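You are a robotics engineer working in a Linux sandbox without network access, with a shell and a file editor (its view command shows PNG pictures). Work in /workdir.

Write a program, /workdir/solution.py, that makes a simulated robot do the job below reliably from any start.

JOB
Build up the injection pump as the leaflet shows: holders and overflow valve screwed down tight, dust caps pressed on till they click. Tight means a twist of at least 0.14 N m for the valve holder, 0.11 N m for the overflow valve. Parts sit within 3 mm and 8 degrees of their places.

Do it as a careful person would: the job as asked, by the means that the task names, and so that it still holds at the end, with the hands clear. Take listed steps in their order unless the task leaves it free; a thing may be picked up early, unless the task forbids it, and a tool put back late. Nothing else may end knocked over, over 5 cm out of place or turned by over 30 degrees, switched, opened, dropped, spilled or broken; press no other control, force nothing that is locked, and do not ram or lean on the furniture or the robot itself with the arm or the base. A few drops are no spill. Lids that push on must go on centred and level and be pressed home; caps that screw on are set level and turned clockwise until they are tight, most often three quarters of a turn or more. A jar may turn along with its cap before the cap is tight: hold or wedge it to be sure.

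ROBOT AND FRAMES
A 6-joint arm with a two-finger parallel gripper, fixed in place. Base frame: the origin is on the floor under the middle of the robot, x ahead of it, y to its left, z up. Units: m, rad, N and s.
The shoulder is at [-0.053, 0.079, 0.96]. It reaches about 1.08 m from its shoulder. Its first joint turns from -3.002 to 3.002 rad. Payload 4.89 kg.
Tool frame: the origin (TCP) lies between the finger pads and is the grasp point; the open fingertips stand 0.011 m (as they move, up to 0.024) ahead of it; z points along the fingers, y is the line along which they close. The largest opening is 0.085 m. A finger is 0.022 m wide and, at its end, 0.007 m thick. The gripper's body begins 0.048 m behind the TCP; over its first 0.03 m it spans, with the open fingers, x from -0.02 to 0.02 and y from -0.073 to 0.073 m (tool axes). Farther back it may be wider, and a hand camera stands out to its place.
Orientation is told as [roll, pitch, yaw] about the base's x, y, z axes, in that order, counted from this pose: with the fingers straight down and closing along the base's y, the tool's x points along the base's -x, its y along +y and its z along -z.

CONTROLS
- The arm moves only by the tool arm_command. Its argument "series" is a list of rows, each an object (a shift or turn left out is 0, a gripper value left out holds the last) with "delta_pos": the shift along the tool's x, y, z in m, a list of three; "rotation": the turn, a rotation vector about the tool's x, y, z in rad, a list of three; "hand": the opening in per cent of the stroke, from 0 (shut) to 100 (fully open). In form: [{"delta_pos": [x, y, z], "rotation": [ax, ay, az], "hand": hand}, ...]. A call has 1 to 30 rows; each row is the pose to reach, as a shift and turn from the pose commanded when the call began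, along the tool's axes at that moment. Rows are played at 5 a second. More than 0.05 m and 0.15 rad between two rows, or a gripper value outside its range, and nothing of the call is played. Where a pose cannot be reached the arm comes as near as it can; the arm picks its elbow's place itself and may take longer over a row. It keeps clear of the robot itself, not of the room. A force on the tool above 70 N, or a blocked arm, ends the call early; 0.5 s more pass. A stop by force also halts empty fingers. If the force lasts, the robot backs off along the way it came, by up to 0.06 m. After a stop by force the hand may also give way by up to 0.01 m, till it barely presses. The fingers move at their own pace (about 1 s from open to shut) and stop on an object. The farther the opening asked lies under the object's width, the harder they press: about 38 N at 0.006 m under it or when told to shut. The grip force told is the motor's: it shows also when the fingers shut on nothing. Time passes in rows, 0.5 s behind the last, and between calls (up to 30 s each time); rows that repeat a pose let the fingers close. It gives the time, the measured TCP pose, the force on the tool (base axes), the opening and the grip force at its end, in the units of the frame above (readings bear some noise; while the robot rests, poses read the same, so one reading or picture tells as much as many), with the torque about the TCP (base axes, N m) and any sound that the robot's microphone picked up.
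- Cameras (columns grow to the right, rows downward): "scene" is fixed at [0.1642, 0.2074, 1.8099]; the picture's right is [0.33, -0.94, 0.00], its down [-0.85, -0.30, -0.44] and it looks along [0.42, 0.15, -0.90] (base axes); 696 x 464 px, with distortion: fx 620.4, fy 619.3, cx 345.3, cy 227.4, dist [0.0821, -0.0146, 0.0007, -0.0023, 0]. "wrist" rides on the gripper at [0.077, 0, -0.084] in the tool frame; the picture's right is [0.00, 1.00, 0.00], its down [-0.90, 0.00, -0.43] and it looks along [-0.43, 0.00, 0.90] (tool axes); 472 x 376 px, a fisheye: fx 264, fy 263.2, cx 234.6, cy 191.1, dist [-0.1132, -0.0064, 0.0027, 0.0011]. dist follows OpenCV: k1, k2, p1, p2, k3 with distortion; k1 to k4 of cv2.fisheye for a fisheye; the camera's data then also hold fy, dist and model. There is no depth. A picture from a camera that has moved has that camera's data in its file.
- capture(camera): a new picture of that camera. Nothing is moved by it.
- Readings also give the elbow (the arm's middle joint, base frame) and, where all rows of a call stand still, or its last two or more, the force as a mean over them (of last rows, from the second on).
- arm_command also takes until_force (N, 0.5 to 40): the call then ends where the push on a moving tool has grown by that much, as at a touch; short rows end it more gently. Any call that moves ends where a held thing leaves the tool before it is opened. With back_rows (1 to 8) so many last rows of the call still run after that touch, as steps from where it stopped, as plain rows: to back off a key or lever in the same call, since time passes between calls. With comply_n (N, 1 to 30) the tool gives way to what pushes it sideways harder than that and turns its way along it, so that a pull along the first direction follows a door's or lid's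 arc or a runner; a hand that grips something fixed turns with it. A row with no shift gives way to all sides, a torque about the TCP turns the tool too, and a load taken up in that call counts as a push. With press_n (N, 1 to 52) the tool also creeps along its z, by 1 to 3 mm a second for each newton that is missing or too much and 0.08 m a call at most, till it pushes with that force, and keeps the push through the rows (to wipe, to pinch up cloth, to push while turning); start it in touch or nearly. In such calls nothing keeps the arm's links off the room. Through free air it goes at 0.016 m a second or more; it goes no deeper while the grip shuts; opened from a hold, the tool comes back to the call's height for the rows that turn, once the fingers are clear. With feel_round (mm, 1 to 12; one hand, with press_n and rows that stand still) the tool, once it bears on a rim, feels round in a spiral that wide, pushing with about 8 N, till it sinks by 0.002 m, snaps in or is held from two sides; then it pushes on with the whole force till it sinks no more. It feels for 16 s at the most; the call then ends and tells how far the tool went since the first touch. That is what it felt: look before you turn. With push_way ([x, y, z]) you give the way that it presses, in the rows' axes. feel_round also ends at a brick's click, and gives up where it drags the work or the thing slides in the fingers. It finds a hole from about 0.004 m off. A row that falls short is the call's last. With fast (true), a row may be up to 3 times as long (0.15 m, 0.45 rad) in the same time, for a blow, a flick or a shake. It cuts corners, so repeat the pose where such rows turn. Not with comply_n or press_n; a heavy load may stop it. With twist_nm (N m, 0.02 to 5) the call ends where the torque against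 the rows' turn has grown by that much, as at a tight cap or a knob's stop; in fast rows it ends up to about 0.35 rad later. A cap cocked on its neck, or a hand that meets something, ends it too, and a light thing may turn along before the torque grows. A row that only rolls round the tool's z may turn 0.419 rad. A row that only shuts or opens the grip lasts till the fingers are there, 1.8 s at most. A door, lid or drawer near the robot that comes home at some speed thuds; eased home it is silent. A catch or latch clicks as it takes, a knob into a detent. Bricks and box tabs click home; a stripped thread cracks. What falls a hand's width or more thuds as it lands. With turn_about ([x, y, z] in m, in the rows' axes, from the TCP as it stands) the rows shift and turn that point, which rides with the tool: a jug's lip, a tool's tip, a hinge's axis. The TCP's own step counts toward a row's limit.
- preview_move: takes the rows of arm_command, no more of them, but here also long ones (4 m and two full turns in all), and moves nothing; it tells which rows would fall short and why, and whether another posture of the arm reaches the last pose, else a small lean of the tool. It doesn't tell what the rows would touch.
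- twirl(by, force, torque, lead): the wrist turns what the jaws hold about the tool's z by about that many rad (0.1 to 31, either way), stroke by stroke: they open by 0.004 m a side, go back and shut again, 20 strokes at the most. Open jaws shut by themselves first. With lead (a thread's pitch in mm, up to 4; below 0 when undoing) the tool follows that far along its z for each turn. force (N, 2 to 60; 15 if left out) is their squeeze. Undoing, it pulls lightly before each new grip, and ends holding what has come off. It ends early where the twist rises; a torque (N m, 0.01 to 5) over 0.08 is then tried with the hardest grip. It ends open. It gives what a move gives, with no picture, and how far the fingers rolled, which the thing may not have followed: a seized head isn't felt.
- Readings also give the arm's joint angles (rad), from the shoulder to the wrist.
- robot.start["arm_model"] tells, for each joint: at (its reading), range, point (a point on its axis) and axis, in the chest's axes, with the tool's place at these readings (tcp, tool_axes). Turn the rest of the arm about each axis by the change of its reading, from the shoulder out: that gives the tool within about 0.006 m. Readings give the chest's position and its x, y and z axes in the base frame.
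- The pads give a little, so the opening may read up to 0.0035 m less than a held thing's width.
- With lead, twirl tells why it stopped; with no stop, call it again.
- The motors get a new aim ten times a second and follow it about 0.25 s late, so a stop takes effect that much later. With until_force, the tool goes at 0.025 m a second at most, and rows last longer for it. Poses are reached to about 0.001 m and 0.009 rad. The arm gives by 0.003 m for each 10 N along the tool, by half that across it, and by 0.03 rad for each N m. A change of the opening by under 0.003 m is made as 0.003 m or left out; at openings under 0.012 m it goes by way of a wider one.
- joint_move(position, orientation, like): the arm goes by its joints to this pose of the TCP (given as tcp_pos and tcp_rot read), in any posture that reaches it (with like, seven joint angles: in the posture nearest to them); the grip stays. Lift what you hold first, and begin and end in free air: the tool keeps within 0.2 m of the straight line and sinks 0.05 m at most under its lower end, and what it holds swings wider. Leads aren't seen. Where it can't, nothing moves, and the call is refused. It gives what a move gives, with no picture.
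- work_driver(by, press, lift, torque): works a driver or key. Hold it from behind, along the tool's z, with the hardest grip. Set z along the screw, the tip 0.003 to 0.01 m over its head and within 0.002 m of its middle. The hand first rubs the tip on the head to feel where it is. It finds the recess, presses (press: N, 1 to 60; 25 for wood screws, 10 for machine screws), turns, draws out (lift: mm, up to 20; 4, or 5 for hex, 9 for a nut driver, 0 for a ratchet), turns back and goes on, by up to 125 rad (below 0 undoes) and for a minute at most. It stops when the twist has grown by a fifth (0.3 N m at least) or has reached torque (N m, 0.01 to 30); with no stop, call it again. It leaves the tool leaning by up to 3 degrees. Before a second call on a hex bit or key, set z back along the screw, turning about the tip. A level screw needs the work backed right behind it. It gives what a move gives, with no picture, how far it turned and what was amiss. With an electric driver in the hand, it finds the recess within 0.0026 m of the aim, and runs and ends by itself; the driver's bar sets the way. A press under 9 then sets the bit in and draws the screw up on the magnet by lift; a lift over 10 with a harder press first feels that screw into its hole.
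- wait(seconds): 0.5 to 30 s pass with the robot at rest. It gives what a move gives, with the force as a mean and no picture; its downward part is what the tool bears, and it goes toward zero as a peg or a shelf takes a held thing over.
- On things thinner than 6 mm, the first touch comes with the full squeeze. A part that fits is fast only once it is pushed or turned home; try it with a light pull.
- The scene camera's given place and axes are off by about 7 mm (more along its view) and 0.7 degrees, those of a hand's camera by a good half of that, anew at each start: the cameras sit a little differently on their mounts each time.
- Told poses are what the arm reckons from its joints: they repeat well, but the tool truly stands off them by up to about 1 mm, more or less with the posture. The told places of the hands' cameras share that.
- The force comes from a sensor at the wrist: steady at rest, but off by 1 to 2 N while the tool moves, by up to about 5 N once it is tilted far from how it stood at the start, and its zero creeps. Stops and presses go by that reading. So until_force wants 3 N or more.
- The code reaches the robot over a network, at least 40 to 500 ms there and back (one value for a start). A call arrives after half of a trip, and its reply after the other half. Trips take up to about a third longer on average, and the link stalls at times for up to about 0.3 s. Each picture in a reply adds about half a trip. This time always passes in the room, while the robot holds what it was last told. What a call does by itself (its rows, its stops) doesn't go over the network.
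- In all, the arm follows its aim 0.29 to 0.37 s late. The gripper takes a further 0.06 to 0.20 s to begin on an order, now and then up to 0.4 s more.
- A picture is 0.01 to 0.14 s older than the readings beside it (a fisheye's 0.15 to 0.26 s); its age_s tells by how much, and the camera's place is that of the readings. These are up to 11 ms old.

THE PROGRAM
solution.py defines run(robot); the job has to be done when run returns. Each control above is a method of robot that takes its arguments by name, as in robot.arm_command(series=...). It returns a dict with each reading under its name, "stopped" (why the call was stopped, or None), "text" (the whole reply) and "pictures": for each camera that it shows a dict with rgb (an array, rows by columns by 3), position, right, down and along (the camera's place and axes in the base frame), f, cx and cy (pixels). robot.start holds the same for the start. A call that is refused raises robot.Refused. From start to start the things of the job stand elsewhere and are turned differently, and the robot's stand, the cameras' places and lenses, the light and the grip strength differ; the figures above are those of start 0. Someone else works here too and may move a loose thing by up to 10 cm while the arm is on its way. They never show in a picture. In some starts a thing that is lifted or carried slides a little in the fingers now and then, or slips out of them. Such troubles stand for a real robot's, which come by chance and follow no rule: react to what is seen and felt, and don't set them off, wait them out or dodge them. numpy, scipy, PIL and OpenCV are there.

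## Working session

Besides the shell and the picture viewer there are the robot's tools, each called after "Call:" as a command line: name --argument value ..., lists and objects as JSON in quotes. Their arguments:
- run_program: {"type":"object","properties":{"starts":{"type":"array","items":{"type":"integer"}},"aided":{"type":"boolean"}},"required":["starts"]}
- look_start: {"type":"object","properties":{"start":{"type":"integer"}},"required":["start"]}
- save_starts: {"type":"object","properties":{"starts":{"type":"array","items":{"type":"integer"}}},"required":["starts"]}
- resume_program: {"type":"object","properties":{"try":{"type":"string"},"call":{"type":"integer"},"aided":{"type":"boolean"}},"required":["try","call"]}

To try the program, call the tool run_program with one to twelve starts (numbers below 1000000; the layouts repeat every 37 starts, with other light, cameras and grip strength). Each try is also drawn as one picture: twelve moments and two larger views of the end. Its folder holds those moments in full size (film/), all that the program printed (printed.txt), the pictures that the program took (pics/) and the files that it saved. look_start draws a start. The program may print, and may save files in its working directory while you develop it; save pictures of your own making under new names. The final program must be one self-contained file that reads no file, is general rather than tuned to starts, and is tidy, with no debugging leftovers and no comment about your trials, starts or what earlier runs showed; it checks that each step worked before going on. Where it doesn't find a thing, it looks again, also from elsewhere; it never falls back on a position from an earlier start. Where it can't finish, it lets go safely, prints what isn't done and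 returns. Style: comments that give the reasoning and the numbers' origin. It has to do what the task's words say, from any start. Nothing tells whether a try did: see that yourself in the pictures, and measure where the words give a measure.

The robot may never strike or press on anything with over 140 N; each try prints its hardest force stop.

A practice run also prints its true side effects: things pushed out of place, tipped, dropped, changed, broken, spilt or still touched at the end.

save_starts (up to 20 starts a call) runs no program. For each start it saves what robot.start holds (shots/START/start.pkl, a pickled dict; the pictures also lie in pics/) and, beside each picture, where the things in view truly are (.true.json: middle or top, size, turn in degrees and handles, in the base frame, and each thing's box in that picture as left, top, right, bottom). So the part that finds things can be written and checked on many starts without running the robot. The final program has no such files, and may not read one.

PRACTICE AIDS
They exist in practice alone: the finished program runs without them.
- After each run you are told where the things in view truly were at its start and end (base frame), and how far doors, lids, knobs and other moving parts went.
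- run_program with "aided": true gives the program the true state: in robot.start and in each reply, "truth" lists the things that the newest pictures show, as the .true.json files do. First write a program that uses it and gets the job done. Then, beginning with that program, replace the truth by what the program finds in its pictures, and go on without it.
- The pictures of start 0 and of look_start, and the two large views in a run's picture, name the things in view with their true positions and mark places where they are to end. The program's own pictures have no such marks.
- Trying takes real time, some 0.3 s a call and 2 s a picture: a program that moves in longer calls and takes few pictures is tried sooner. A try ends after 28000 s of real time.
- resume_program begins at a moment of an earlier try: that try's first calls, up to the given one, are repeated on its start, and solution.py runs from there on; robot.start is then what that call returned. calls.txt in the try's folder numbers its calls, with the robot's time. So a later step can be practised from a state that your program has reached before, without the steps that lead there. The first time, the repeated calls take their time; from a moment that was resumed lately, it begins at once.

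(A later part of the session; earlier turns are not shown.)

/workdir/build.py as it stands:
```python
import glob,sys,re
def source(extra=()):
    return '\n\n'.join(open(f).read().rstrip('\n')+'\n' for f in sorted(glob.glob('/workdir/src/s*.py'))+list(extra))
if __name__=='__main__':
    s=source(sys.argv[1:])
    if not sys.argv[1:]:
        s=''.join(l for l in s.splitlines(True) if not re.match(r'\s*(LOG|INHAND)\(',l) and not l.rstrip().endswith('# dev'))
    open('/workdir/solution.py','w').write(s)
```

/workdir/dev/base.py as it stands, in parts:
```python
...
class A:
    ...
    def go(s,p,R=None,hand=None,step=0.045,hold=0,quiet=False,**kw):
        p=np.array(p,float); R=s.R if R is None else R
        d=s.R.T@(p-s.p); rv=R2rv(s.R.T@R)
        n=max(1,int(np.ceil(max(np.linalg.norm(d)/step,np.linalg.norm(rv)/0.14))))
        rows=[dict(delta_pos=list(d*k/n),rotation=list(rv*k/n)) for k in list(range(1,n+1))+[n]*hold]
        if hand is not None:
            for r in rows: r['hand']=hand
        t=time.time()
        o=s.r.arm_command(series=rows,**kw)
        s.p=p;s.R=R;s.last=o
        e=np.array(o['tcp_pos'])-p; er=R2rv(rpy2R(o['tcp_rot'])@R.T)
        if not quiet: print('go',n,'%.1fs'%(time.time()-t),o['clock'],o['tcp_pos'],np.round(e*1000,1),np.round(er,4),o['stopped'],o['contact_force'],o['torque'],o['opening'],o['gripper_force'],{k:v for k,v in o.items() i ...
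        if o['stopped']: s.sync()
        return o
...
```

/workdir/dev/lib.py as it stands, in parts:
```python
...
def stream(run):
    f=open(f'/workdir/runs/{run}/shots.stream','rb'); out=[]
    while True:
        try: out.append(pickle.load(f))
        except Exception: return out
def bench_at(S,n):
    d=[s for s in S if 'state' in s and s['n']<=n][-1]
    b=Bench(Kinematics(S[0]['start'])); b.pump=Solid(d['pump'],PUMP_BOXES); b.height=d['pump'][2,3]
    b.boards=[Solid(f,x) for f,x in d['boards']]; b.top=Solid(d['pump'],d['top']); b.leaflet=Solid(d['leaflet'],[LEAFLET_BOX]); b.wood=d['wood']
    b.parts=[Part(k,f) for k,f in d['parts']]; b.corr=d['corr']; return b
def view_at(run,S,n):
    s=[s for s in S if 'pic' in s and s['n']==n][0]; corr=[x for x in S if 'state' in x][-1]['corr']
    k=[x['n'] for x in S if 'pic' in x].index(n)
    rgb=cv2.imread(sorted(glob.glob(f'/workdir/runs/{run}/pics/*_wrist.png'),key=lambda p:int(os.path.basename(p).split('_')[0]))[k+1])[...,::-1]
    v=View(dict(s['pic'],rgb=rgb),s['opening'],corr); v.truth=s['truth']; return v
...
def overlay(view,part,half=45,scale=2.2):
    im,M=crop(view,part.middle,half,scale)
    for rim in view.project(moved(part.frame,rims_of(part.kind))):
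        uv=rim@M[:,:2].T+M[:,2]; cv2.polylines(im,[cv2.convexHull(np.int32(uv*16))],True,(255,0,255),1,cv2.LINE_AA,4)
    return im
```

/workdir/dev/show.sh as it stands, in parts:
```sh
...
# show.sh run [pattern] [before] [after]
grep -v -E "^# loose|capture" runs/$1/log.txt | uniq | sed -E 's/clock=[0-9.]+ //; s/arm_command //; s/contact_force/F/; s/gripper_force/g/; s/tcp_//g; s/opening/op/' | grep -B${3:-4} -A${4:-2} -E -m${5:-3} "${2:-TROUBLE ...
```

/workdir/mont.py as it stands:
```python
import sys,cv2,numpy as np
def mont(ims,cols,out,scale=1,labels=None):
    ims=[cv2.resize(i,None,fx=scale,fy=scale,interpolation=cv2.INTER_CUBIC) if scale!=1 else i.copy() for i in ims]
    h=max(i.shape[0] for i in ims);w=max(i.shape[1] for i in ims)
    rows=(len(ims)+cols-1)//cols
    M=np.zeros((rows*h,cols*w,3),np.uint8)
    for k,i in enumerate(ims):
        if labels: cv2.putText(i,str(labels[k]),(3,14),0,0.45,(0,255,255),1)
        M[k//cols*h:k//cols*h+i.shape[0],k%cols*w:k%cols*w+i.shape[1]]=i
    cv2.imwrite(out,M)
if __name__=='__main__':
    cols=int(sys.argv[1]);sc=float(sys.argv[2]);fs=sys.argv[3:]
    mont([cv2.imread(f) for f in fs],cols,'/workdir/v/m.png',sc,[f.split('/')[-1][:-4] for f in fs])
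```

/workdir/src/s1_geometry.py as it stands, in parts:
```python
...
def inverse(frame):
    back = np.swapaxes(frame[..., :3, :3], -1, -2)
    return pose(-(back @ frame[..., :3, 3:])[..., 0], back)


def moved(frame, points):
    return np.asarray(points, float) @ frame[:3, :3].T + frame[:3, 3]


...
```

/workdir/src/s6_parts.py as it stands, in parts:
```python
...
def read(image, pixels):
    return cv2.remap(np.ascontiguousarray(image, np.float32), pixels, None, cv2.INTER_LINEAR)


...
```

View /workdir/runs/014_start70/film.png

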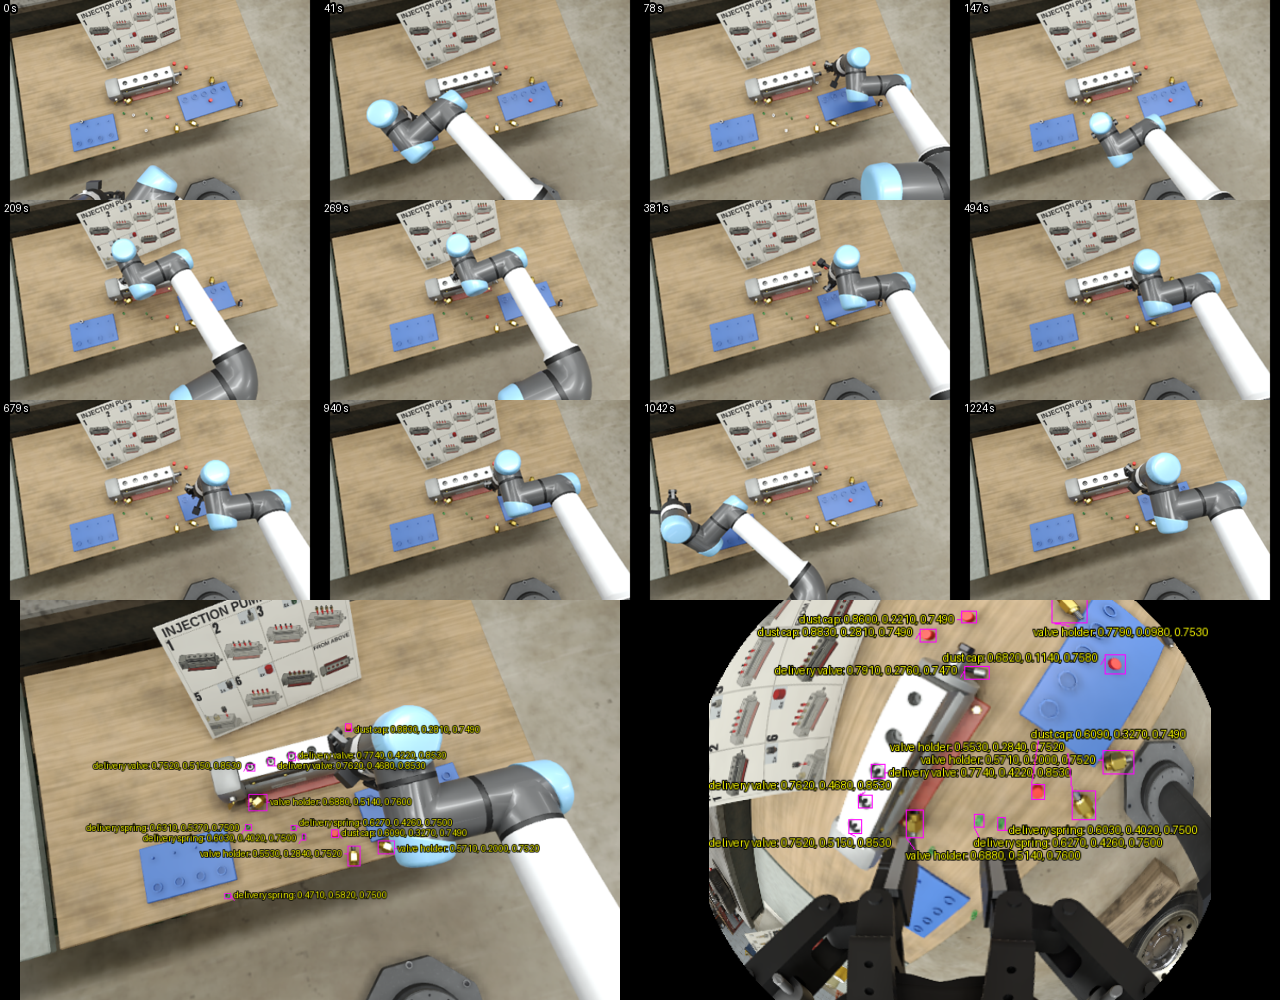

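```bash
cd /workdir && export OMP_NUM_THREADS=1 OPENBLAS_NUM_THREADS=1 && cat > dev/t39.py <<'EOF'
exec(open('/workdir/dev/lib.py').read())
run='014_start70'; S=stream(run); cols=[]
sts=[s['n'] for s in S if 'state' in s and s['n']>=129][:4]
for n in sts:
    b=bench_at(S,n); N=[s['n'] for s in S if 'pic' in s and s['n']<=n][-2:]
    V=[view_at(run,S,m) for m in N]
    p=min([p for p in b.parts if p.kind=='valve'],key=lambda p:np.linalg.norm(p.middle[:2]-[0.79,0.276])); print(n,moved(inverse(b.pump.frame),p.middle)*1000,p.axis@b.pump.frame[:3,:3])
    cols.append(np.vstack([overlay(v,p,80,2.2) for v in V]))
cv2.imwrite('/tmp/a.png',np.hstack(cols))
print(moved(inverse(b.pump.frame),[0.791,0.276,0.747])*1000, moved(inverse(b.pump.frame),b.kinematics.base))
EOF
python3 dev/t39.py; grep -n -E "^# top" runs/014*/log.txt | awk '{d=$5-$7; if (d>2.4||d<-2) print}'
```

```text
129 [167.9828 -21.0527  11.3779] [-0.269   0.9333  0.2377]
136 [168.4722 -19.8297   8.15  ] [-0.2203  0.9754  0.    ]
143 [167.9495 -20.8288  11.5034] [-0.2975  0.9247  0.2377]
150 [167.7437 -20.3354   7.9   ] [-0.2823  0.9593  0.    ]
[169.6817 -18.4069   7.5102] [ 0.2625 -0.7942  0.2204]
runs/014_start65/log.txt:132:# top valve 2 0.1 want 10.0 bias 0.3
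runs/014_start66/log.txt:135:# top valve 2 0.1 want 10.0 bias -0.1
runs/014_start67/log.txt:384:# top holder 0 17.1 want 35.2 bias 0.4
runs/014_start76/log.txt:634:# top cap 0 46.8 want 39.4 bias -0.9
runs/014_start76/log.txt:650:# top cap 0 35.1 want 39.4 bias -0.9
runs/014_start77/log.txt:844:# top cap 3 35.2 want 39.4 bias -0.0
```

View /tmp/a.png

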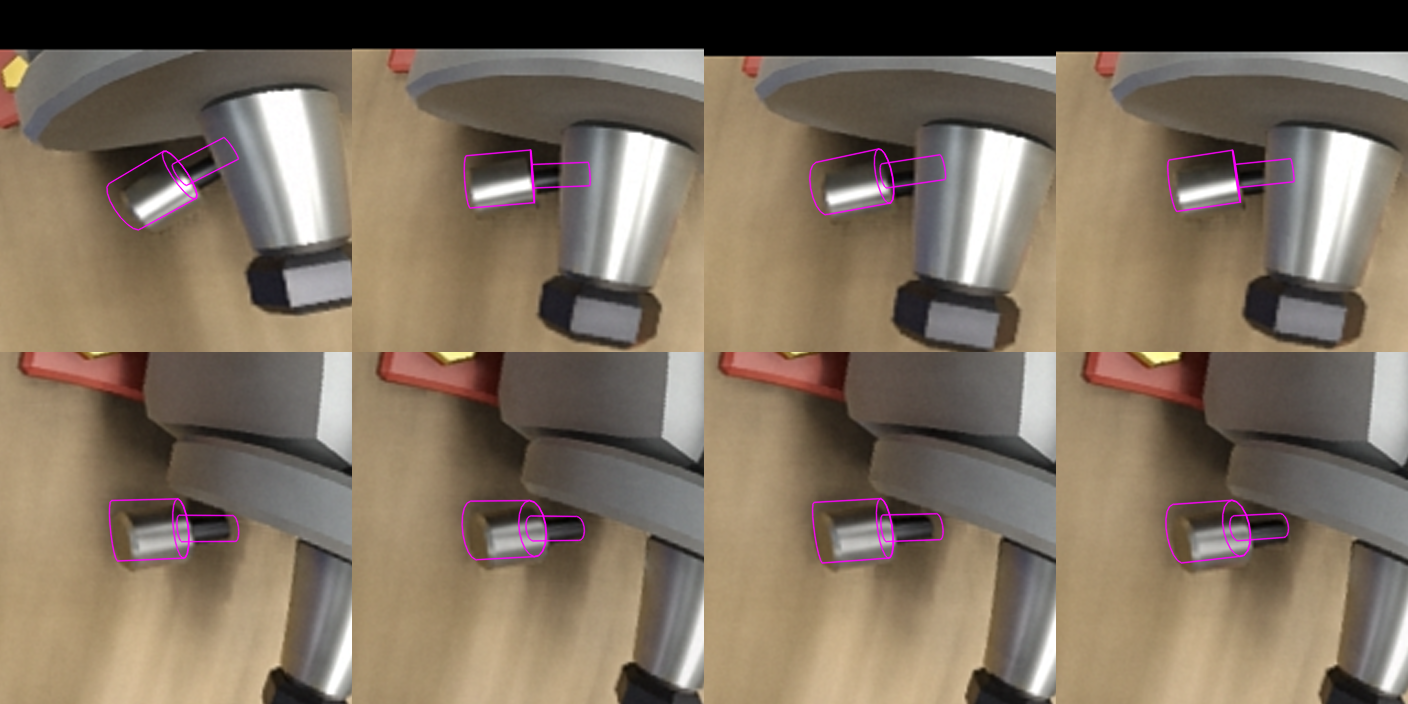

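```bash
cd /workdir && f(){ sed -n "$2p" runs/$1/log.txt | grep -v -E "^# loose|capture" | sed -E 's/clock=[0-9.]+ //; s/arm_command //; s/contact_force/F/; s/gripper_force/g/; s/tcp_//g; s/opening/op/; s/\[-?[0-9.e-]{12,}, [^]]*\]//; s/; the commanded pose is now the measured one//' | cut -c1-240; }; f 014_start76 608,655; echo; f 014_start77 815,850
```

```text
476 [1510] [(3, None)] -> pos=[0.6008, -0.4233, 0.8113] rot=[0.009, -0.264, -0.793] F=[-0.5, 1.3, 0.3] op=0.0301 g=0.1
# hollow -0.04670918 None [0. 0. 1.]
# inspected cap [ 0.5822 -0.4056  0.7493] tilt 0
# grip cap 0.0 True [ 0.  0. -1.] 17.0 29.0 [0. 0. 1.]
478 [1515] [(5, 29.0)] -> pos=[0.5821, -0.4057, 0.8511] rot=[-0.004, 0.003, -0.783] F=[0.5, 0.4, -0.2] op=0.0301 g=0.0
479 [1516] [(3, None)] -> pos=[0.5824, -0.4059, 0.8194] rot=[-0.004, 0.003, -0.783] F=[0.2, 1.0, 0.8] op=0.0301 g=0.0
# has_moved cap known 1.00 here 1.11 max 1.11 [1. 0. 0.]
481 [1521] [(22, None), 5.0] -> pos=[0.5825, -0.4056, 0.7705] rot=[0.005, 0.002, -0.782] F=[0.2, 1.0, 1.0] op=0.0301 g=0.1
482 [1522] [(1, 11.0)] -> pos=[0.5825, -0.4056, 0.7707] rot=[0.003, -0.007, -0.791] F=[0.3, 0.2, 0.4] op=0.0168 g=18.1
483 [1524] [(3, None)] -> pos=[0.5825, -0.4055, 0.806] rot=[0.005, 0.0, -0.791] F=[-0.2, 0.8, 0.2] op=0.0168 g=18.0
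484 [1526] [(8, None)] -> pos=[0.613, -0.264, 0.8153] rot=[-0.002, -0.005, -0.375] F=[0.3, 1.2, 0.9] op=0.0168 g=17.4
485 [1530] [(12, None)] -> pos=[0.7234, -0.2633, 0.9482] rot=[0.002, 0.0, -0.377] F=[0.5, 1.1, -0.2] op=0.0168 g=17.3
486 [1533] [(9, None), 4.0] -> pos=[0.7235, -0.2635, 0.9288] rot=[0.002, 0.0, -0.377] F=[-0.2, 0.7, 0.4] op=0.0168 g=16.9
487 [1534] [(1, None)] -> pos=[0.7235, -0.2635, 0.929] rot=[0.002, 0.0, -0.377] F=[0.0, 0.7, 0.4] op=0.0168 g=17.1
488 [1535] [(1, None)] -> pos=[0.7228, -0.2626, 0.9279] rot=[0.002, 0.0, -0.377] F=[0.1, 0.8, 1.0] op=0.0168 g=16.9
489 [1536] [(1, None)] -> pos=[0.7241, -0.2629, 0.9286] rot=[0.002, 0.0, -0.377] F=[-0.2, 0.9, -0.1] op=0.0168 g=17.5
490 [1542] [(19, None), 7.0] -> stopped=stopped in row 19: FORCE pos=[0.7232, -0.2624, 0.9157] rot=[-0.004, 0.004, -0.377] F=[1.0, 1.5, 1.0] op=0.0168 g=17.0
# insert cap 0 0 short of seat 3.6
491 [1544] [(1, 26.8)] -> pos=[0.7235, -0.2635, 0.9155] rot=[-0.004, 0.004, -0.377] F=[0.2, 1.2, 0.4] op=0.0269 g=0.0
492 [1545] [(2, None)] -> pos=[0.7232, -0.2628, 0.9399] rot=[-0.004, 0.004, -0.377] F=[-0.2, 0.8, -0.1] op=0.0269 g=0.0
493 [1546] [(2, None)] -> pos=[0.7234, -0.2629, 0.9403] rot=[0.003, -0.002, -0.377] F=[-0.3, 1.2, -0.4] op=0.0269 g=0.0
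494 [1548] [(1, 0.0)] -> pos=[0.7233, -0.2629, 0.9403] rot=[0.003, -0.002, -0.377] F=[-0.2, 1.1, -0.1] op=0.0 g=28.1
495 [1550] [(13, None), 4.0] -> stopped=stopped in row 6: FORCE pos=[0.7233, -0.2629, 0.9289] rot=[0.003, -0.002, -0.377] F=[0.3, 1.0, 1.6] op=0.0 g=24.9
# top cap 0 46.8 want 39.4 bias -0.9
496 [1551] [(2, None)] -> pos=[0.7236, -0.263, 0.9495] rot=[-0.005, 0.0, -0.377] F=[0.0, 0.7, -0.1] op=0.0 g=28.1
497 [1552] [(2, 31.0)] -> pos=[0.7233, -0.2627, 0.9489] rot=[0.004, -0.003, -0.377] F=[0.1, 1.0, -0.2] op=0.0307 g=0.0
498 [1555] [(16, None), 5.0] -> pos=[0.7228, -0.2629, 0.9182] rot=[-0.004, 0.002, -0.377] F=[-0.4, 1.6, 0.7] op=0.0307 g=0.1
499 [1557] [(1, 11.0)] -> pos=[0.7228, -0.2628, 0.9182] rot=[-0.004, 0.002, -0.377] F=[-0.4, 1.7, 0.7] op=0.0168 g=17.8
500 [1560] [(3, None)] -> pos=[0.7225, -0.2627, 0.9533] rot=[-0.004, 0.002, -0.377] F=[-0.2, 0.5, -1.1] op=0.0168 g=17.8
501 [1565] [(10, None)] -> pos=[0.6111, -0.3048, 0.815] rot=[0.002, 0.0, -0.524] F=[-0.2, 1.5, 0.0] op=0.0168 g=17.9
502 [1572] [(25, None), 4.0] -> stopped=stopped in row 19: FORCE pos=[0.6105, -0.3053, 0.7741] rot=[0.002, 0.002, -0.524] F=[0.7, 0.8, 1.3] op=0.0168 g=17.4
# put down at 3.7
503 [1574] [(1, 26.8)] -> pos=[0.6105, -0.3053, 0.7741] rot=[0.002, 0.002, -0.524] F=[0.8, 0.6, 0.4] op=0.0269 g=0.0
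504 [1575] [(3, None)] -> pos=[0.6105, -0.3055, 0.8241] rot=[0.002, 0.0, -0.524] F=[-0.9, 0.4, -0.5] op=0.0272 g=0.1
505 [1576] [(6, None)] -> pos=[0.6103, -0.3052, 0.9398] rot=[0.002, 0.0, -0.524] F=[0.7, 0.9, 0.0] op=0.0269 g=0.0
506 [1577] [(4, None)] -> pos=[0.7238, -0.263, 0.9399] rot=[-0.001, 0.007, -0.382] F=[-0.1, 1.1, 0.5] op=0.0269 g=0.0
507 [1578] [(1, 0.0)] -> pos=[0.7236, -0.2632, 0.9398] rot=[-0.001, 0.007, -0.382] F=[-0.3, 1.2, 0.6] op=0.0 g=27.4
508 [1580] [(13, None), 4.0] -> pos=[0.7234, -0.2631, 0.9196] rot=[0.002, -0.005, -0.374] F=[-0.7, 1.2, 0.2] op=0.0 g=27.7
509 [1581] [(19, None), 4.0] -> stopped=stopped in row 3: FORCE pos=[0.7233, -0.2628, 0.9172] rot=[0.002, -0.005, -0.374] F=[-1.0, 1.1, 0.4] op=0.0 g=27.7
# top cap 0 35.1 want 39.4 bias -0.9
510 [1582] [(2, None)] -> pos=[0.7231, -0.2627, 0.9471] rot=[0.002, -0.005, -0.374] F=[0.6, 0.8, -0.1] op=0.0 g=28.1
511 [1584] [(10, 30.0)] -> pos=[0.6106, -0.3747, 0.8811] rot=[-0.002, -0.005, -1.574] F=[0.4, 0.5, 0.3] op=0.0301 g=0.1
512 [1585] [(4, None)] -> pos=[0.6118, -0.3742, 0.8118] rot=[0.003, 0.002, -1.572] F=[0.4, 0.6, 1.0] op=0.0301 g=0.0
514 [1588] [(9, 30.0)] -> pos=[0.6281, -0.3216, 0.8518] rot=[0.003, -0.257, -0.785] F=[0.0, 1.1, -0.2] op=0.0301 g=0.1

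# hollow -0.10497615 None [0. 0. 1.]
# inspected cap [ 0.5353 -0.1658  0.7484] tilt 0
# grip cap 0.0 True [ 0.  0. -1.] 17.0 29.0 [0. 0. 1.]
629 [1966] [(7, 29.0)] -> pos=[0.5352, -0.1651, 0.8504] rot=[0.0, -0.005, -0.522] F=[0.2, 1.4, -0.4] op=0.03 g=0.0
630 [1967] [(3, None)] -> pos=[0.5351, -0.1661, 0.8188] rot=[-0.005, 0.003, -0.522] F=[0.1, 1.2, 0.1] op=0.03 g=0.1
# has_moved cap known 1.00 here 1.14 max 1.14 [0. 0. 0.]
632 [1973] [(22, None), 5.0] -> pos=[0.5356, -0.1657, 0.7704] rot=[0.007, -0.002, -0.522] F=[0.0, 1.2, 0.1] op=0.03 g=0.1
633 [1975] [(1, 11.0)] -> pos=[0.5357, -0.1658, 0.7704] rot=[0.007, -0.002, -0.531] F=[-0.6, 1.0, 2.5] op=0.0168 g=25.9
634 [1978] [(3, None)] -> pos=[0.5354, -0.1658, 0.805] rot=[0.007, -0.002, -0.531] F=[-0.1, 1.2, -1.0] op=0.0168 g=25.6
635 [1986] [(19, None)] -> pos=[0.6079, 0.2387, 0.8139] rot=[0.003, 0.005, 0.354] F=[0.0, 0.5, -0.4] op=0.0168 g=24.6
636 [1990] [(13, None)] -> pos=[0.7195, 0.2424, 0.9489] rot=[-0.007, 0.002, 0.353] F=[-0.5, 1.0, -0.7] op=0.0168 g=24.8
637 [1995] [(9, None), 4.0] -> pos=[0.7194, 0.2413, 0.9284] rot=[0.002, 0.0, 0.353] F=[0.3, 1.1, 0.0] op=0.0168 g=24.0
638 [1997] [(1, None)] -> pos=[0.7207, 0.2413, 0.9286] rot=[0.002, 0.0, 0.353] F=[-0.2, 1.2, -0.3] op=0.0168 g=24.5
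639 [1999] [(1, None)] -> pos=[0.7194, 0.2415, 0.9286] rot=[0.002, -0.002, 0.353] F=[0.0, 1.3, -0.3] op=0.0168 g=24.5
640 [2001] [(1, None)] -> pos=[0.7194, 0.2414, 0.9285] rot=[0.002, 0.0, 0.353] F=[-0.3, 1.1, -0.4] op=0.0168 g=24.9
641 [2005] [(19, None), 7.0] -> stopped=stopped in row 8: FORCE pos=[0.7198, 0.2416, 0.9264] rot=[0.002, -0.002, 0.353] F=[0.2, 1.5, 0.2] op=0.0168 g=24.2
# insert cap 3 0 short of seat 14.4
642 [2019] [(5, None), 8, , 3] -> stopped=stopped in row 5: it sank and bears again, or is held from two sides pos=[0.7159, 0.2388, 0.9201] rot=[0.016, 0.019, 0.354] F=[-0.2, 1.2, -0.2] op=0.0168 g=24.2 the tool went since the first touch=[
# insert cap 3 3 short of seat 8.1
643 [2025] [(5, None), 8, , 6] -> stopped=stopped in row 5: it sank and bears again, or is held from two sides pos=[0.7152, 0.2385, 0.9136] rot=[0.019, 0.019, 0.363] F=[0.0, 1.2, 0.7] op=0.0158 g=19.6 the tool went since the first touch=[-0
# insert cap 3 6 short of seat 1.6
644 [2026] [(1, 25.8)] -> pos=[0.7151, 0.2385, 0.9136] rot=[0.019, 0.019, 0.363] F=[0.2, 1.3, 0.1] op=0.0257 g=0.1 heard=thud
645 [2027] [(2, None)] -> pos=[0.7149, 0.2386, 0.9395] rot=[0.019, 0.018, 0.363] F=[-0.4, 1.4, -0.9] op=0.0257 g=0.1
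646 [2028] [(2, None)] -> pos=[0.7195, 0.2416, 0.9394] rot=[-0.002, -0.002, 0.352] F=[-0.1, 1.0, -0.8] op=0.0257 g=0.1
647 [2029] [(1, 0.0)] -> pos=[0.7195, 0.2416, 0.9394] rot=[-0.002, -0.002, 0.352] F=[-0.1, 1.4, -0.8] op=0.0 g=27.9
648 [2031] [(13, None), 4.0] -> pos=[0.7195, 0.2416, 0.918] rot=[0.002, 0.007, 0.353] F=[-0.3, 1.5, -0.1] op=0.0 g=27.8
649 [2032] [(18, None), 4.0] -> stopped=stopped in row 3: FORCE pos=[0.7196, 0.2416, 0.9173] rot=[0.002, 0.007, 0.353] F=[-0.2, 1.4, 0.5] op=0.0 g=27.9
# top cap 3 35.2 want 39.4 bias -0.0
650 [2033] [(2, None)] -> pos=[0.7196, 0.2419, 0.9477] rot=[0.002, 0.005, 0.352] F=[-0.1, 1.2, -1.0] op=0.0 g=28.3
651 [2037] [(18, 30.0)] -> pos=[0.6898, 0.7191, 0.9271] rot=[0.103, 0.243, -1.951] F=[0.0, 0.6, -0.8] op=0.03 g=0.1
653 [2040] [(5, 30.0)] -> pos=[0.5741, 0.7014, 0.9437] rot=[0.002, -0.004, -1.571] F=[0.4, 1.7, -0.7] op=0.03 g=0.0
655 [2043] [(6, 30.0)] -> pos=[0.7101, 0.5357, 0.9424] rot=[0.0, 0.009, -1.572] F=[-0.4, 2.0, -0.3] op=0.03 g=0.2
```

```bash
cd /workdir && python3 dev/stats.py 008 009 010 011 | grep -E "inhand" | cut -c1-160; grep -c inhand runs/0{08,09,10,11}*/log.txt | tr '\n' ' '; echo; grep -h -B1 -E "^# insert .* [36] short" runs/01*/log.txt | sed -E 's/.*stopped in row [0-9]+: //; s/clock.*opening/ op/; s/; the commanded pose is now the measured one//' | cut -c1-220; grep -E "^# insert cap . 0" runs/01*/log.txt | awk '$NF>1.2' | cut -c6-
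```

```text
009_start19 908 inhand cap err [-1.9 -0.4 -6.2] tilt 4 exp 0 open 0.0165
009_start19 916 inhand cap err [-0.9  0.1 -6.3] tilt 5 exp 0 open 0.0165
011_start0 727 inhand cap err [-0.4  0.7 -0.6] tilt 10 exp 0 open 0.0167
011_start13 621 inhand cap err [ 0.2 -0.2 -2.4] tilt 0 exp 0 open 0.0168
011_start24 659 inhand cap err [ 0.5 -0.3 -2.9] tilt 180 exp 0 open 0.0163
011_start24 661 inhand cap err [ 1.   0.3 -3.6] tilt 180 exp 0 open 0.0163
011_start24 665 inhand cap err [ 0.4  0.1 -3.6] tilt 179 exp 0 open 0.0163
011_start24 667 inhand cap err [ 0.4  0.3 -3.4] tilt 180 exp 0 open 0.0163
011_start24 851 inhand cap err [ 0.7  0.1 -2.4] tilt 180 exp 0 open 0.016
011_start24 882 inhand cap err [ 0.5 -0.4 -2.4] tilt 180 exp 0 open 0.016
011_start24 888 inhand cap err [ 0.7  0.4 -2.7] tilt 180 exp 0 open 0.016
011_start24 922 inhand cap err [ 0.6 -0.1 -2.3] tilt 180 exp 1 open 0.016
011_start24 926 inhand cap err [ 0.8 -0.2 -2.4] tilt 180 exp 0 open 0.016
011_start24 928 inhand cap err [ 0.3  0.6 -2.6] tilt 180 exp 0 open 0.016
011_start24 1260 inhand cap err [ 0.3  0.3 -2.5] tilt 179 exp 0 open 0.0163
011_start24 1262 inhand cap err [ 0.  -0.3 -2.7] tilt 180 exp 0 open 0.0163
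011_start24 1331 inhand cap err [ 1.1 -0.  -2.6] tilt 180 exp 0 open 0.0163
011_start24 1335 inhand cap err [ 0.4 -0.4 -2.7] tilt 180 exp 0 open 0.0163
011_start24 1337 inhand cap err [ 0.8  0.5 -2.9] tilt 180 exp 0 open 0.0163
011_start4 370 inhand holder err [0.4 0.3 3.3] tilt 0 exp 0 open 0.0239
011_start4 373 inhand holder err [0.6 0.2 2.6] tilt 0 exp 0 open 0.0239
011_start9 400 inhand holder err [ 2.9 -0.2  0.1] tilt 1 exp 0 open 0.024
011_start9 402 inhand holder err [ 2.4 -0.3  0.7] tilt 0 exp 0 open 0.024
runs/008_start0/log.txt:0 runs/009_start0/log.txt:67 runs/009_start19/log.txt:102 runs/009_start24/log.txt:54 runs/009_start8/log.txt:84 runs/011_start0/log.txt:73 runs/011_start11/log.txt:69 runs/011_start13/log.txt:80 runs/011_start2/log.txt:67 runs/011_start24/log.txt:189 runs/011_start4/log.txt:45 runs/011_start5/log.txt:36 runs/011_start9/log.txt:77 
it sank and bears again, or is held from two sides  op=0.0167 gripper_force=28.3 the tool went since the first touch=[-0.0005, -0.0001, -0.0062]
# insert cap 3 3 short of seat 3.0
--
it sank and bears again, or is held from two sides  op=0.0191 gripper_force=32.7 the tool went since the first touch=[-0.0007, -0.0002, -0.0048]
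# insert overflow 4 3 short of seat -3.1
--
it sank and bears again, or is held from two sides  op=0.0168 gripper_force=31.9 the tool went since the first touch=[-0.0002, -0.0002, -0.0097]
# insert cap 0 3 short of seat -0.1
--
it sank and bears again, or is held from two sides  op=0.0168 gripper_force=22.6 the tool went since the first touch=[-0.0008, 0.0, -0.0002]
# insert cap 2 3 short of seat -0.7
--
658 [2282] arm_command [(5, None), 8, [0.0, 0.0029999955000020243, 0.9999955000033748], 3] ->  op=0.0163 gripper_force=18.6 the tool went since the first touch=[-0.0022, 0.002, -0.0026]
# insert cap 3 3 short of seat 9.5
--
660 [2325] arm_command [(5, None), 8, [0.006999942833473392, 0.001999949666899683, 0.9999735001497081], 6] ->  op=0.0163 gripper_force=18.2 the tool went since the first touch=[0.0027, 0.0055, -0.0002]
# insert cap 3 6 short of seat 8.8
--
696 [2468] arm_command [(5, None), 8, [0.003999989333341866, 0.006999886834005392, 0.9999675003067071], 3] ->  op=0.0163 gripper_force=20.6 the tool went since the first touch=[0.0028, 0.0001, -0.0004]
# insert cap 3 3 short of seat 11.4
--
698 [2511] arm_command [(5, None), 8, [0.008999878500492072, -0.0029998740010043954, 0.9999550004589977], 6] ->  op=0.0163 gripper_force=20.6 the tool went since the first touch=[-0.0061, 0.0006, -0.0007]
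# insert cap 3 6 short of seat 10.8
--
733 [2635] arm_command [(5, None), 8, [0.0, 0.0, 1.0], 3] ->  op=0.016 gripper_force=20.8 the tool went since the first touch=[0.0027, -0.0008, -0.0004]
# insert cap 3 3 short of seat 11.2
--
735 [2672] arm_command [(5, None), 8, [0.0019999986666669333, -0.006999928833592391, 0.999973500149708], 6] ->  op=0.0163 gripper_force=20.1 the tool went since the first touch=[-0.006, 0.0025, -0.001]
# insert cap 3 6 short of seat 10.3
--
773 [2799] arm_command [(5, None), 8, [-0.001999998666666933, 0.0, 0.9999980000006665], 3] ->  op=0.016 gripper_force=20.3 the tool went since the first touch=[-0.0004, -0.0036, -0.0003]
# insert cap 3 3 short of seat 11.4
--
775 [2842] arm_command [(5, None), 8, [0.010999778168008753, 0.001999877667967678, 0.9999375007317047], 6] ->  op=0.016 gripper_force=20.2 the tool went since the first touch=[0.0023, 0.006, -0.0005]
# insert cap 3 6 short of seat 11.0
--
842 [3032] arm_command [(5, None), 8, [-0.003999989333341866, -0.004999939166912706, 0.9999795001367079], 3] ->  op=0.016 gripper_force=20.7 the tool went since the first touch=[-0.0008, -0.0035, -0.0007]
# insert cap 3 3 short of seat 10.8
--
844 [3074] arm_command [(5, None), 8, [0.0029999955000020247, 0.0, 0.999995500003375], 6] ->  op=0.016 gripper_force=20.9 the tool went since the first touch=[0.0023, 0.0055, -0.0005]
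# insert cap 3 6 short of seat 10.3
--
879 [3200] arm_command [(5, None), 8, [-0.008999878500492074, -0.001999917667267682, 0.9999575003550404], 3] ->  op=0.016 gripper_force=20.2 the tool went since the first touch=[-0.0009, -0.0036, -0.0003]
# insert cap 3 3 short of seat 10.6
--
881 [3247] arm_command [(5, None), 8, [0.0019999986666669333, 0.001999994666670933, 0.9999960000053335], 6] ->  op=0.016 gripper_force=20.8 the tool went since the first touch=[0.0025, 0.0056, -0.0005]
# insert cap 3 6 short of seat 10.0
--
919 [3390] arm_command [(5, None), 8, [-0.0029999955000020256, -0.0019999896666796834, 0.9999935000130418], 3] ->  op=0.016 gripper_force=20.7 the tool went since the first touch=[0.0028, -0.0007, -0.0004]
# insert cap 3 3 short of seat 10.4
--
921 [3432] arm_command [(5, None), 8, [0.003999989333341866, -0.0019999826666989334, 0.9999900000273334], 6] ->  op=0.016 gripper_force=20.7 the tool went since the first touch=[-0.0058, 0.0026, -0.0004]
# insert cap 3 6 short of seat 10.1
--
959 [3572] arm_command [(5, None), 8, [-0.0009999998333333417, 3.3881317890172014e-21, 0.9999995000000418], 3] ->  op=0.016 gripper_force=20.4 the tool went since the first touch=[-0.0004, -0.0033, -0.0005]
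# insert cap 3 3 short of seat 11.5
--
961 [3617] arm_command [(5, None), 8, [0.006999942833473392, -2.710505431213761e-20, 0.9999755001000414], 6] ->  op=0.0163 gripper_force=20.4 the tool went since the first touch=[0.0027, 0.0057, -0.0004]
# insert cap 3 6 short of seat 11.0
--
1027 [3786] arm_command [(5, None), 8, [0.003999989333341867, 0.004999939166912708, 0.9999795001367081], 3] ->  op=0.016 gripper_force=20.4 the tool went since the first touch=[-0.0003, -0.0032, -0.0005]
# insert cap 3 3 short of seat 11.1
--
1029 [3821] arm_command [(5, None), 8, [0.008999878500492074, 0.0029998740010043962, 0.9999550004589978], 6] ->  op=0.016 gripper_force=20.8 the tool went since the first touch=[0.0026, 0.0056, -0.0004]
# insert cap 3 6 short of seat 10.9
--
1064 [3920] arm_command [(5, None), 8, [-0.004999979166692708, 0.0039999393335793665, 0.9999795001367081], 3] ->  op=0.016 gripper_force=20.8 the tool went since the first touch=[0.003, 0.0, -0.0003]
# insert cap 3 3 short of seat 11.5
--
1066 [3950] arm_command [(5, None), 8, [0.0019999986666669333, -0.006999928833592392, 0.999973500149708], 6] ->  op=0.0163 gripper_force=20.7 the tool went since the first touch=[-0.0062, 0.0, -0.0008]
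# insert cap 3 6 short of seat 10.7
--
1101 [4037] arm_command [(5, None), 8, [-0.004999979166692708, 0.0, 0.9999875000260416], 3] ->  op=0.016 gripper_force=20.0 the tool went since the first touch=[-0.0007, -0.0034, -0.0004]
# insert cap 3 3 short of seat 11.4
--
1103 [4065] arm_command [(5, None), 8, [0.003999989333341866, 1.3552527156068805e-20, 0.9999920000106665], 6] ->  op=0.0163 gripper_force=20.6 the tool went since the first touch=[0.0024, 0.0056, -0.0005]
# insert cap 3 6 short of seat 11.0
--
1141 [4153] arm_command [(5, None), 8, [-2.710505431213761e-20, 0.004999979166692708, 0.9999875000260415], 3] ->  op=0.0163 gripper_force=20.4 the tool went since the first touch=[0.0026, -0.0007, -0.0004]
# insert cap 3 3 short of seat 11.5
--
1143 [4182] arm_command [(5, None), 8, [0.004999979166692708, 0.0, 0.9999875000260416], 6] ->  op=0.0163 gripper_force=20.4 the tool went since the first touch=[0.0029, 0.0058, -0.0008]
# insert cap 3 6 short of seat 10.7
--
1213 [4315] arm_command [(5, None), 8, [0.0, -0.001999998666666933, 0.9999980000006666], 3] ->  op=0.016 gripper_force=20.3 the tool went since the first touch=[0.0027, -0.0011, -0.0005]
# insert cap 3 3 short of seat 11.3
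--
1215 [4346] arm_command [(5, None), 8, [-6.776263578034403e-21, -0.0029999955000020247, 0.9999955000033749], 6] ->  op=0.016 gripper_force=20.3 the tool went since the first touch=[-0.0055, 0.0028, -0.0007]
# insert cap 3 6 short of seat 10.6
--
1253 [4436] arm_command [(5, None), 8, [0.002999995500002025, -1.3552527156068805e-20, 0.999995500003375], 3] ->  op=0.016 gripper_force=20.0 the tool went since the first touch=[0.0027, -0.0004, -0.0004]
# insert cap 3 3 short of seat 11.0
--
1255 [4462] arm_command [(5, None), 8, [0.004999979166692708, 0.0, 0.9999875000260416], 6] ->  op=0.0163 gripper_force=20.3 the tool went since the first touch=[-0.0059, 0.0025, -0.0008]
# insert cap 3 6 short of seat 10.2
--
1291 [4542] arm_command [(5, None), 8, [-0.0029999955000020247, 1.3552527156068805e-20, 0.9999955000033749], 3] ->  op=0.016 gripper_force=20.3 the tool went since the first touch=[-0.0002, -0.0033, -0.0003]
# insert cap 3 3 short of seat 11.5
--
1293 [4574] arm_command [(5, None), 8, [0.004999979166692708, 0.0, 0.9999875000260416], 6] ->  op=0.0163 gripper_force=20.3 the tool went since the first touch=[0.0022, 0.006, -0.0005]
# insert cap 3 6 short of seat 11.0
--
1328 [4663] arm_command [(5, None), 8, [-0.0019999986666669333, 0.001999994666670933, 0.9999960000053333], 3] ->  op=0.016 gripper_force=20.3 the tool went since the first touch=[0.003, -0.0005, -0.0007]
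# insert cap 3 3 short of seat 11.1
--
1330 [4693] arm_command [(5, None), 8, [2.710505431213761e-20, -0.008999878500492074, 0.9999595002733742], 6] ->  op=0.0163 gripper_force=20.3 the tool went since the first touch=[-0.0063, 0.0003, -0.0012]
# insert cap 3 6 short of seat 9.8
--
1400 [4870] arm_command [(5, None), 8, [0.0029999955000020247, 0.0029999820000324, 0.9999910000269999], 3] ->  op=0.0163 gripper_force=20.2 the tool went since the first touch=[-0.0001, -0.0033, -0.0006]
# insert cap 3 3 short of seat 11.2
--
1402 [4910] arm_command [(5, None), 8, [0.004999979166692709, 0.0019999736667356827, 0.9999855000517083], 6] ->  op=0.0163 gripper_force=20.8 the tool went since the first touch=[0.0024, 0.0057, -0.0006]
# insert cap 3 6 short of seat 10.5
--
1440 [5052] arm_command [(5, None), 8, [-0.0019999986666669333, -0.0019999946666709335, 0.9999960000053334], 3] ->  op=0.016 gripper_force=20.4 the tool went since the first touch=[-0.0009, -0.0036, -0.0006]
# insert cap 3 3 short of seat 11.2
--
1442 [5088] arm_command [(5, None), 8, [0.010999778168008753, 0.0, 0.9999395006100393], 6] ->  op=0.016 gripper_force=20.3 the tool went since the first touch=[0.003, 0.0056, -0.0006]
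# insert cap 3 6 short of seat 10.7
--
it sank and bears again, or is held from two sides  op=0.024 gripper_force=37.8 the tool went since the first touch=[-0.0006, 0.0001, -0.0047]
# insert holder 2 3 short of seat -3.3
--
it sank and bears again, or is held from two sides  op=0.0167 gripper_force=16.7 the tool went since the first touch=[0.0003, 0.0013, -0.0005]
# insert cap 3 3 short of seat -1.1
--
it sank and bears again, or is held from two sides  op=0.0167 gripper_force=18.6 the tool went since the first touch=[-0.0006, 0.0001, -0.0005]
# insert cap 3 3 short of seat -0.8
--
it sank and bears again, or is held from two sides  op=0.0167 gripper_force=17.9 the tool went since the first touch=[-0.0003, -0.0002, -0.009]
# insert cap 2 3 short of seat 0.4
--
it sank and bears again, or is held from two sides  op=0.0168 gripper_force=31.2 the tool went since the first touch=[-0.0006, -0.0004, 0.0001]
# insert cap 3 3 short of seat 0.1
--
it sank and bears again, or is held from two sides  op=0.0241 gripper_force=22.2 the tool went since the first touch=[-0.0004, 0.0002, -0.0049]
# insert holder 3 3 short of seat -3.2
--
it sank and bears again, or is held from two sides  op=0.0168 gripper_force=21.7 the tool went since the first touch=[-0.0003, 0.0005, -0.0092]
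# insert cap 3 3 short of seat -0.0
--
it sank and bears again, or is held from two sides  op=0.0168 gripper_force=19.7 the tool went since the first touch=[-0.0005, -0.0006, -0.0005]
# insert cap 3 3 short of seat -0.6
--
it sank and bears again, or is held from two sides  op=0.0188 gripper_force=33.3 the tool went since the first touch=[-0.0007, 0.0005, -0.0048]
# insert overflow 4 3 short of seat -2.8
--
464 [1504] arm_command [(5, None), 8, [0.008999878500492074, -0.0019999176672676816, 0.9999575003550404], 3] ->  op=0.0239 gripper_force=35.4 the tool went since the first touch=[0.0, -0.0001, -0.0007]
# insert holder 3 3 short of seat -3.7
--
it sank and bears again, or is held from two sides  op=0.0168 gripper_force=31.3 the tool went since the first touch=[-0.0005, -0.0007, 0.0]
# insert cap 3 3 short of seat -0.2
--
it sank and bears again, or is held from two sides  op=0.0168 gripper_force=24.2 the tool went since the first touch=[-0.0036, -0.0029, -0.0063]
# insert cap 3 3 short of seat 8.1
it sank and bears again, or is held from two sides  op=0.0158 gripper_force=19.6 the tool went since the first touch=[-0.0006, 0.0, -0.0049]
# insert cap 3 6 short of seat 1.6
--
it sank and bears again, or is held from two sides  op=0.0168 gripper_force=22.1 the tool went since the first touch=[-0.0006, 0.0007, 0.0]
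# insert cap 2 3 short of seat -0.2
--
it sank and bears again, or is held from two sides  op=0.0239 gripper_force=18.5 the tool went since the first touch=[-0.0008, -0.0001, -0.0051]
# insert holder 3 3 short of seat -3.1
011_start0/log.txt:# insert cap 3 0 short of seat 9.2
011_start13/log.txt:# insert cap 0 0 short of seat 9.6
011_start2/log.txt:# insert cap 2 0 short of seat 9.0
011_start24/log.txt:# insert cap 3 0 short of seat 11.8
011_start24/log.txt:# insert cap 3 0 short of seat 11.9
011_start24/log.txt:# insert cap 3 0 short of seat 11.7
011_start24/log.txt:# insert cap 3 0 short of seat 11.8
011_start24/log.txt:# insert cap 3 0 short of seat 11.6
011_start24/log.txt:# insert cap 3 0 short of seat 10.8
011_start24/log.txt:# insert cap 3 0 short of seat 10.9
011_start24/log.txt:# insert cap 3 0 short of seat 12.0
011_start24/log.txt:# insert cap 3 0 short of seat 11.7
011_start24/log.txt:# insert cap 3 0 short of seat 11.9
011_start24/log.txt:# insert cap 3 0 short of seat 11.8
011_start24/log.txt:# insert cap 3 0 short of seat 11.6
011_start24/log.txt:# insert cap 3 0 short of seat 11.7
011_start24/log.txt:# insert cap 3 0 short of seat 11.6
011_start24/log.txt:# insert cap 3 0 short of seat 11.7
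011_start24/log.txt:# insert cap 3 0 short of seat 11.7
011_start24/log.txt:# insert cap 3 0 short of seat 11.8
011_start24/log.txt:# insert cap 3 0 short of seat 11.8
012_start55/log.txt:# insert cap 3 0 short of seat 9.4
013_start57/log.txt:# insert cap 3 0 short of seat 8.7
013_start58/log.txt:# insert cap 2 0 short of seat 9.9
013_start60/log.txt:# insert cap 3 0 short of seat 9.8
013_start64/log.txt:# insert cap 3 0 short of seat 9.5
013_start71/log.txt:# insert cap 3 0 short of seat 9.2
014_start66/log.txt:# insert cap 0 0 short of seat 5.3
014_start75/log.txt:# insert cap 3 0 short of seat 9.2
014_start76/log.txt:# insert cap 0 0 short of seat 3.6
014_start77/log.txt:# insert cap 3 0 short of seat 14.4
014_start81/log.txt:# insert cap 2 0 short of seat 9.1grep: runs/010*/log.txt: No such file or directory
```

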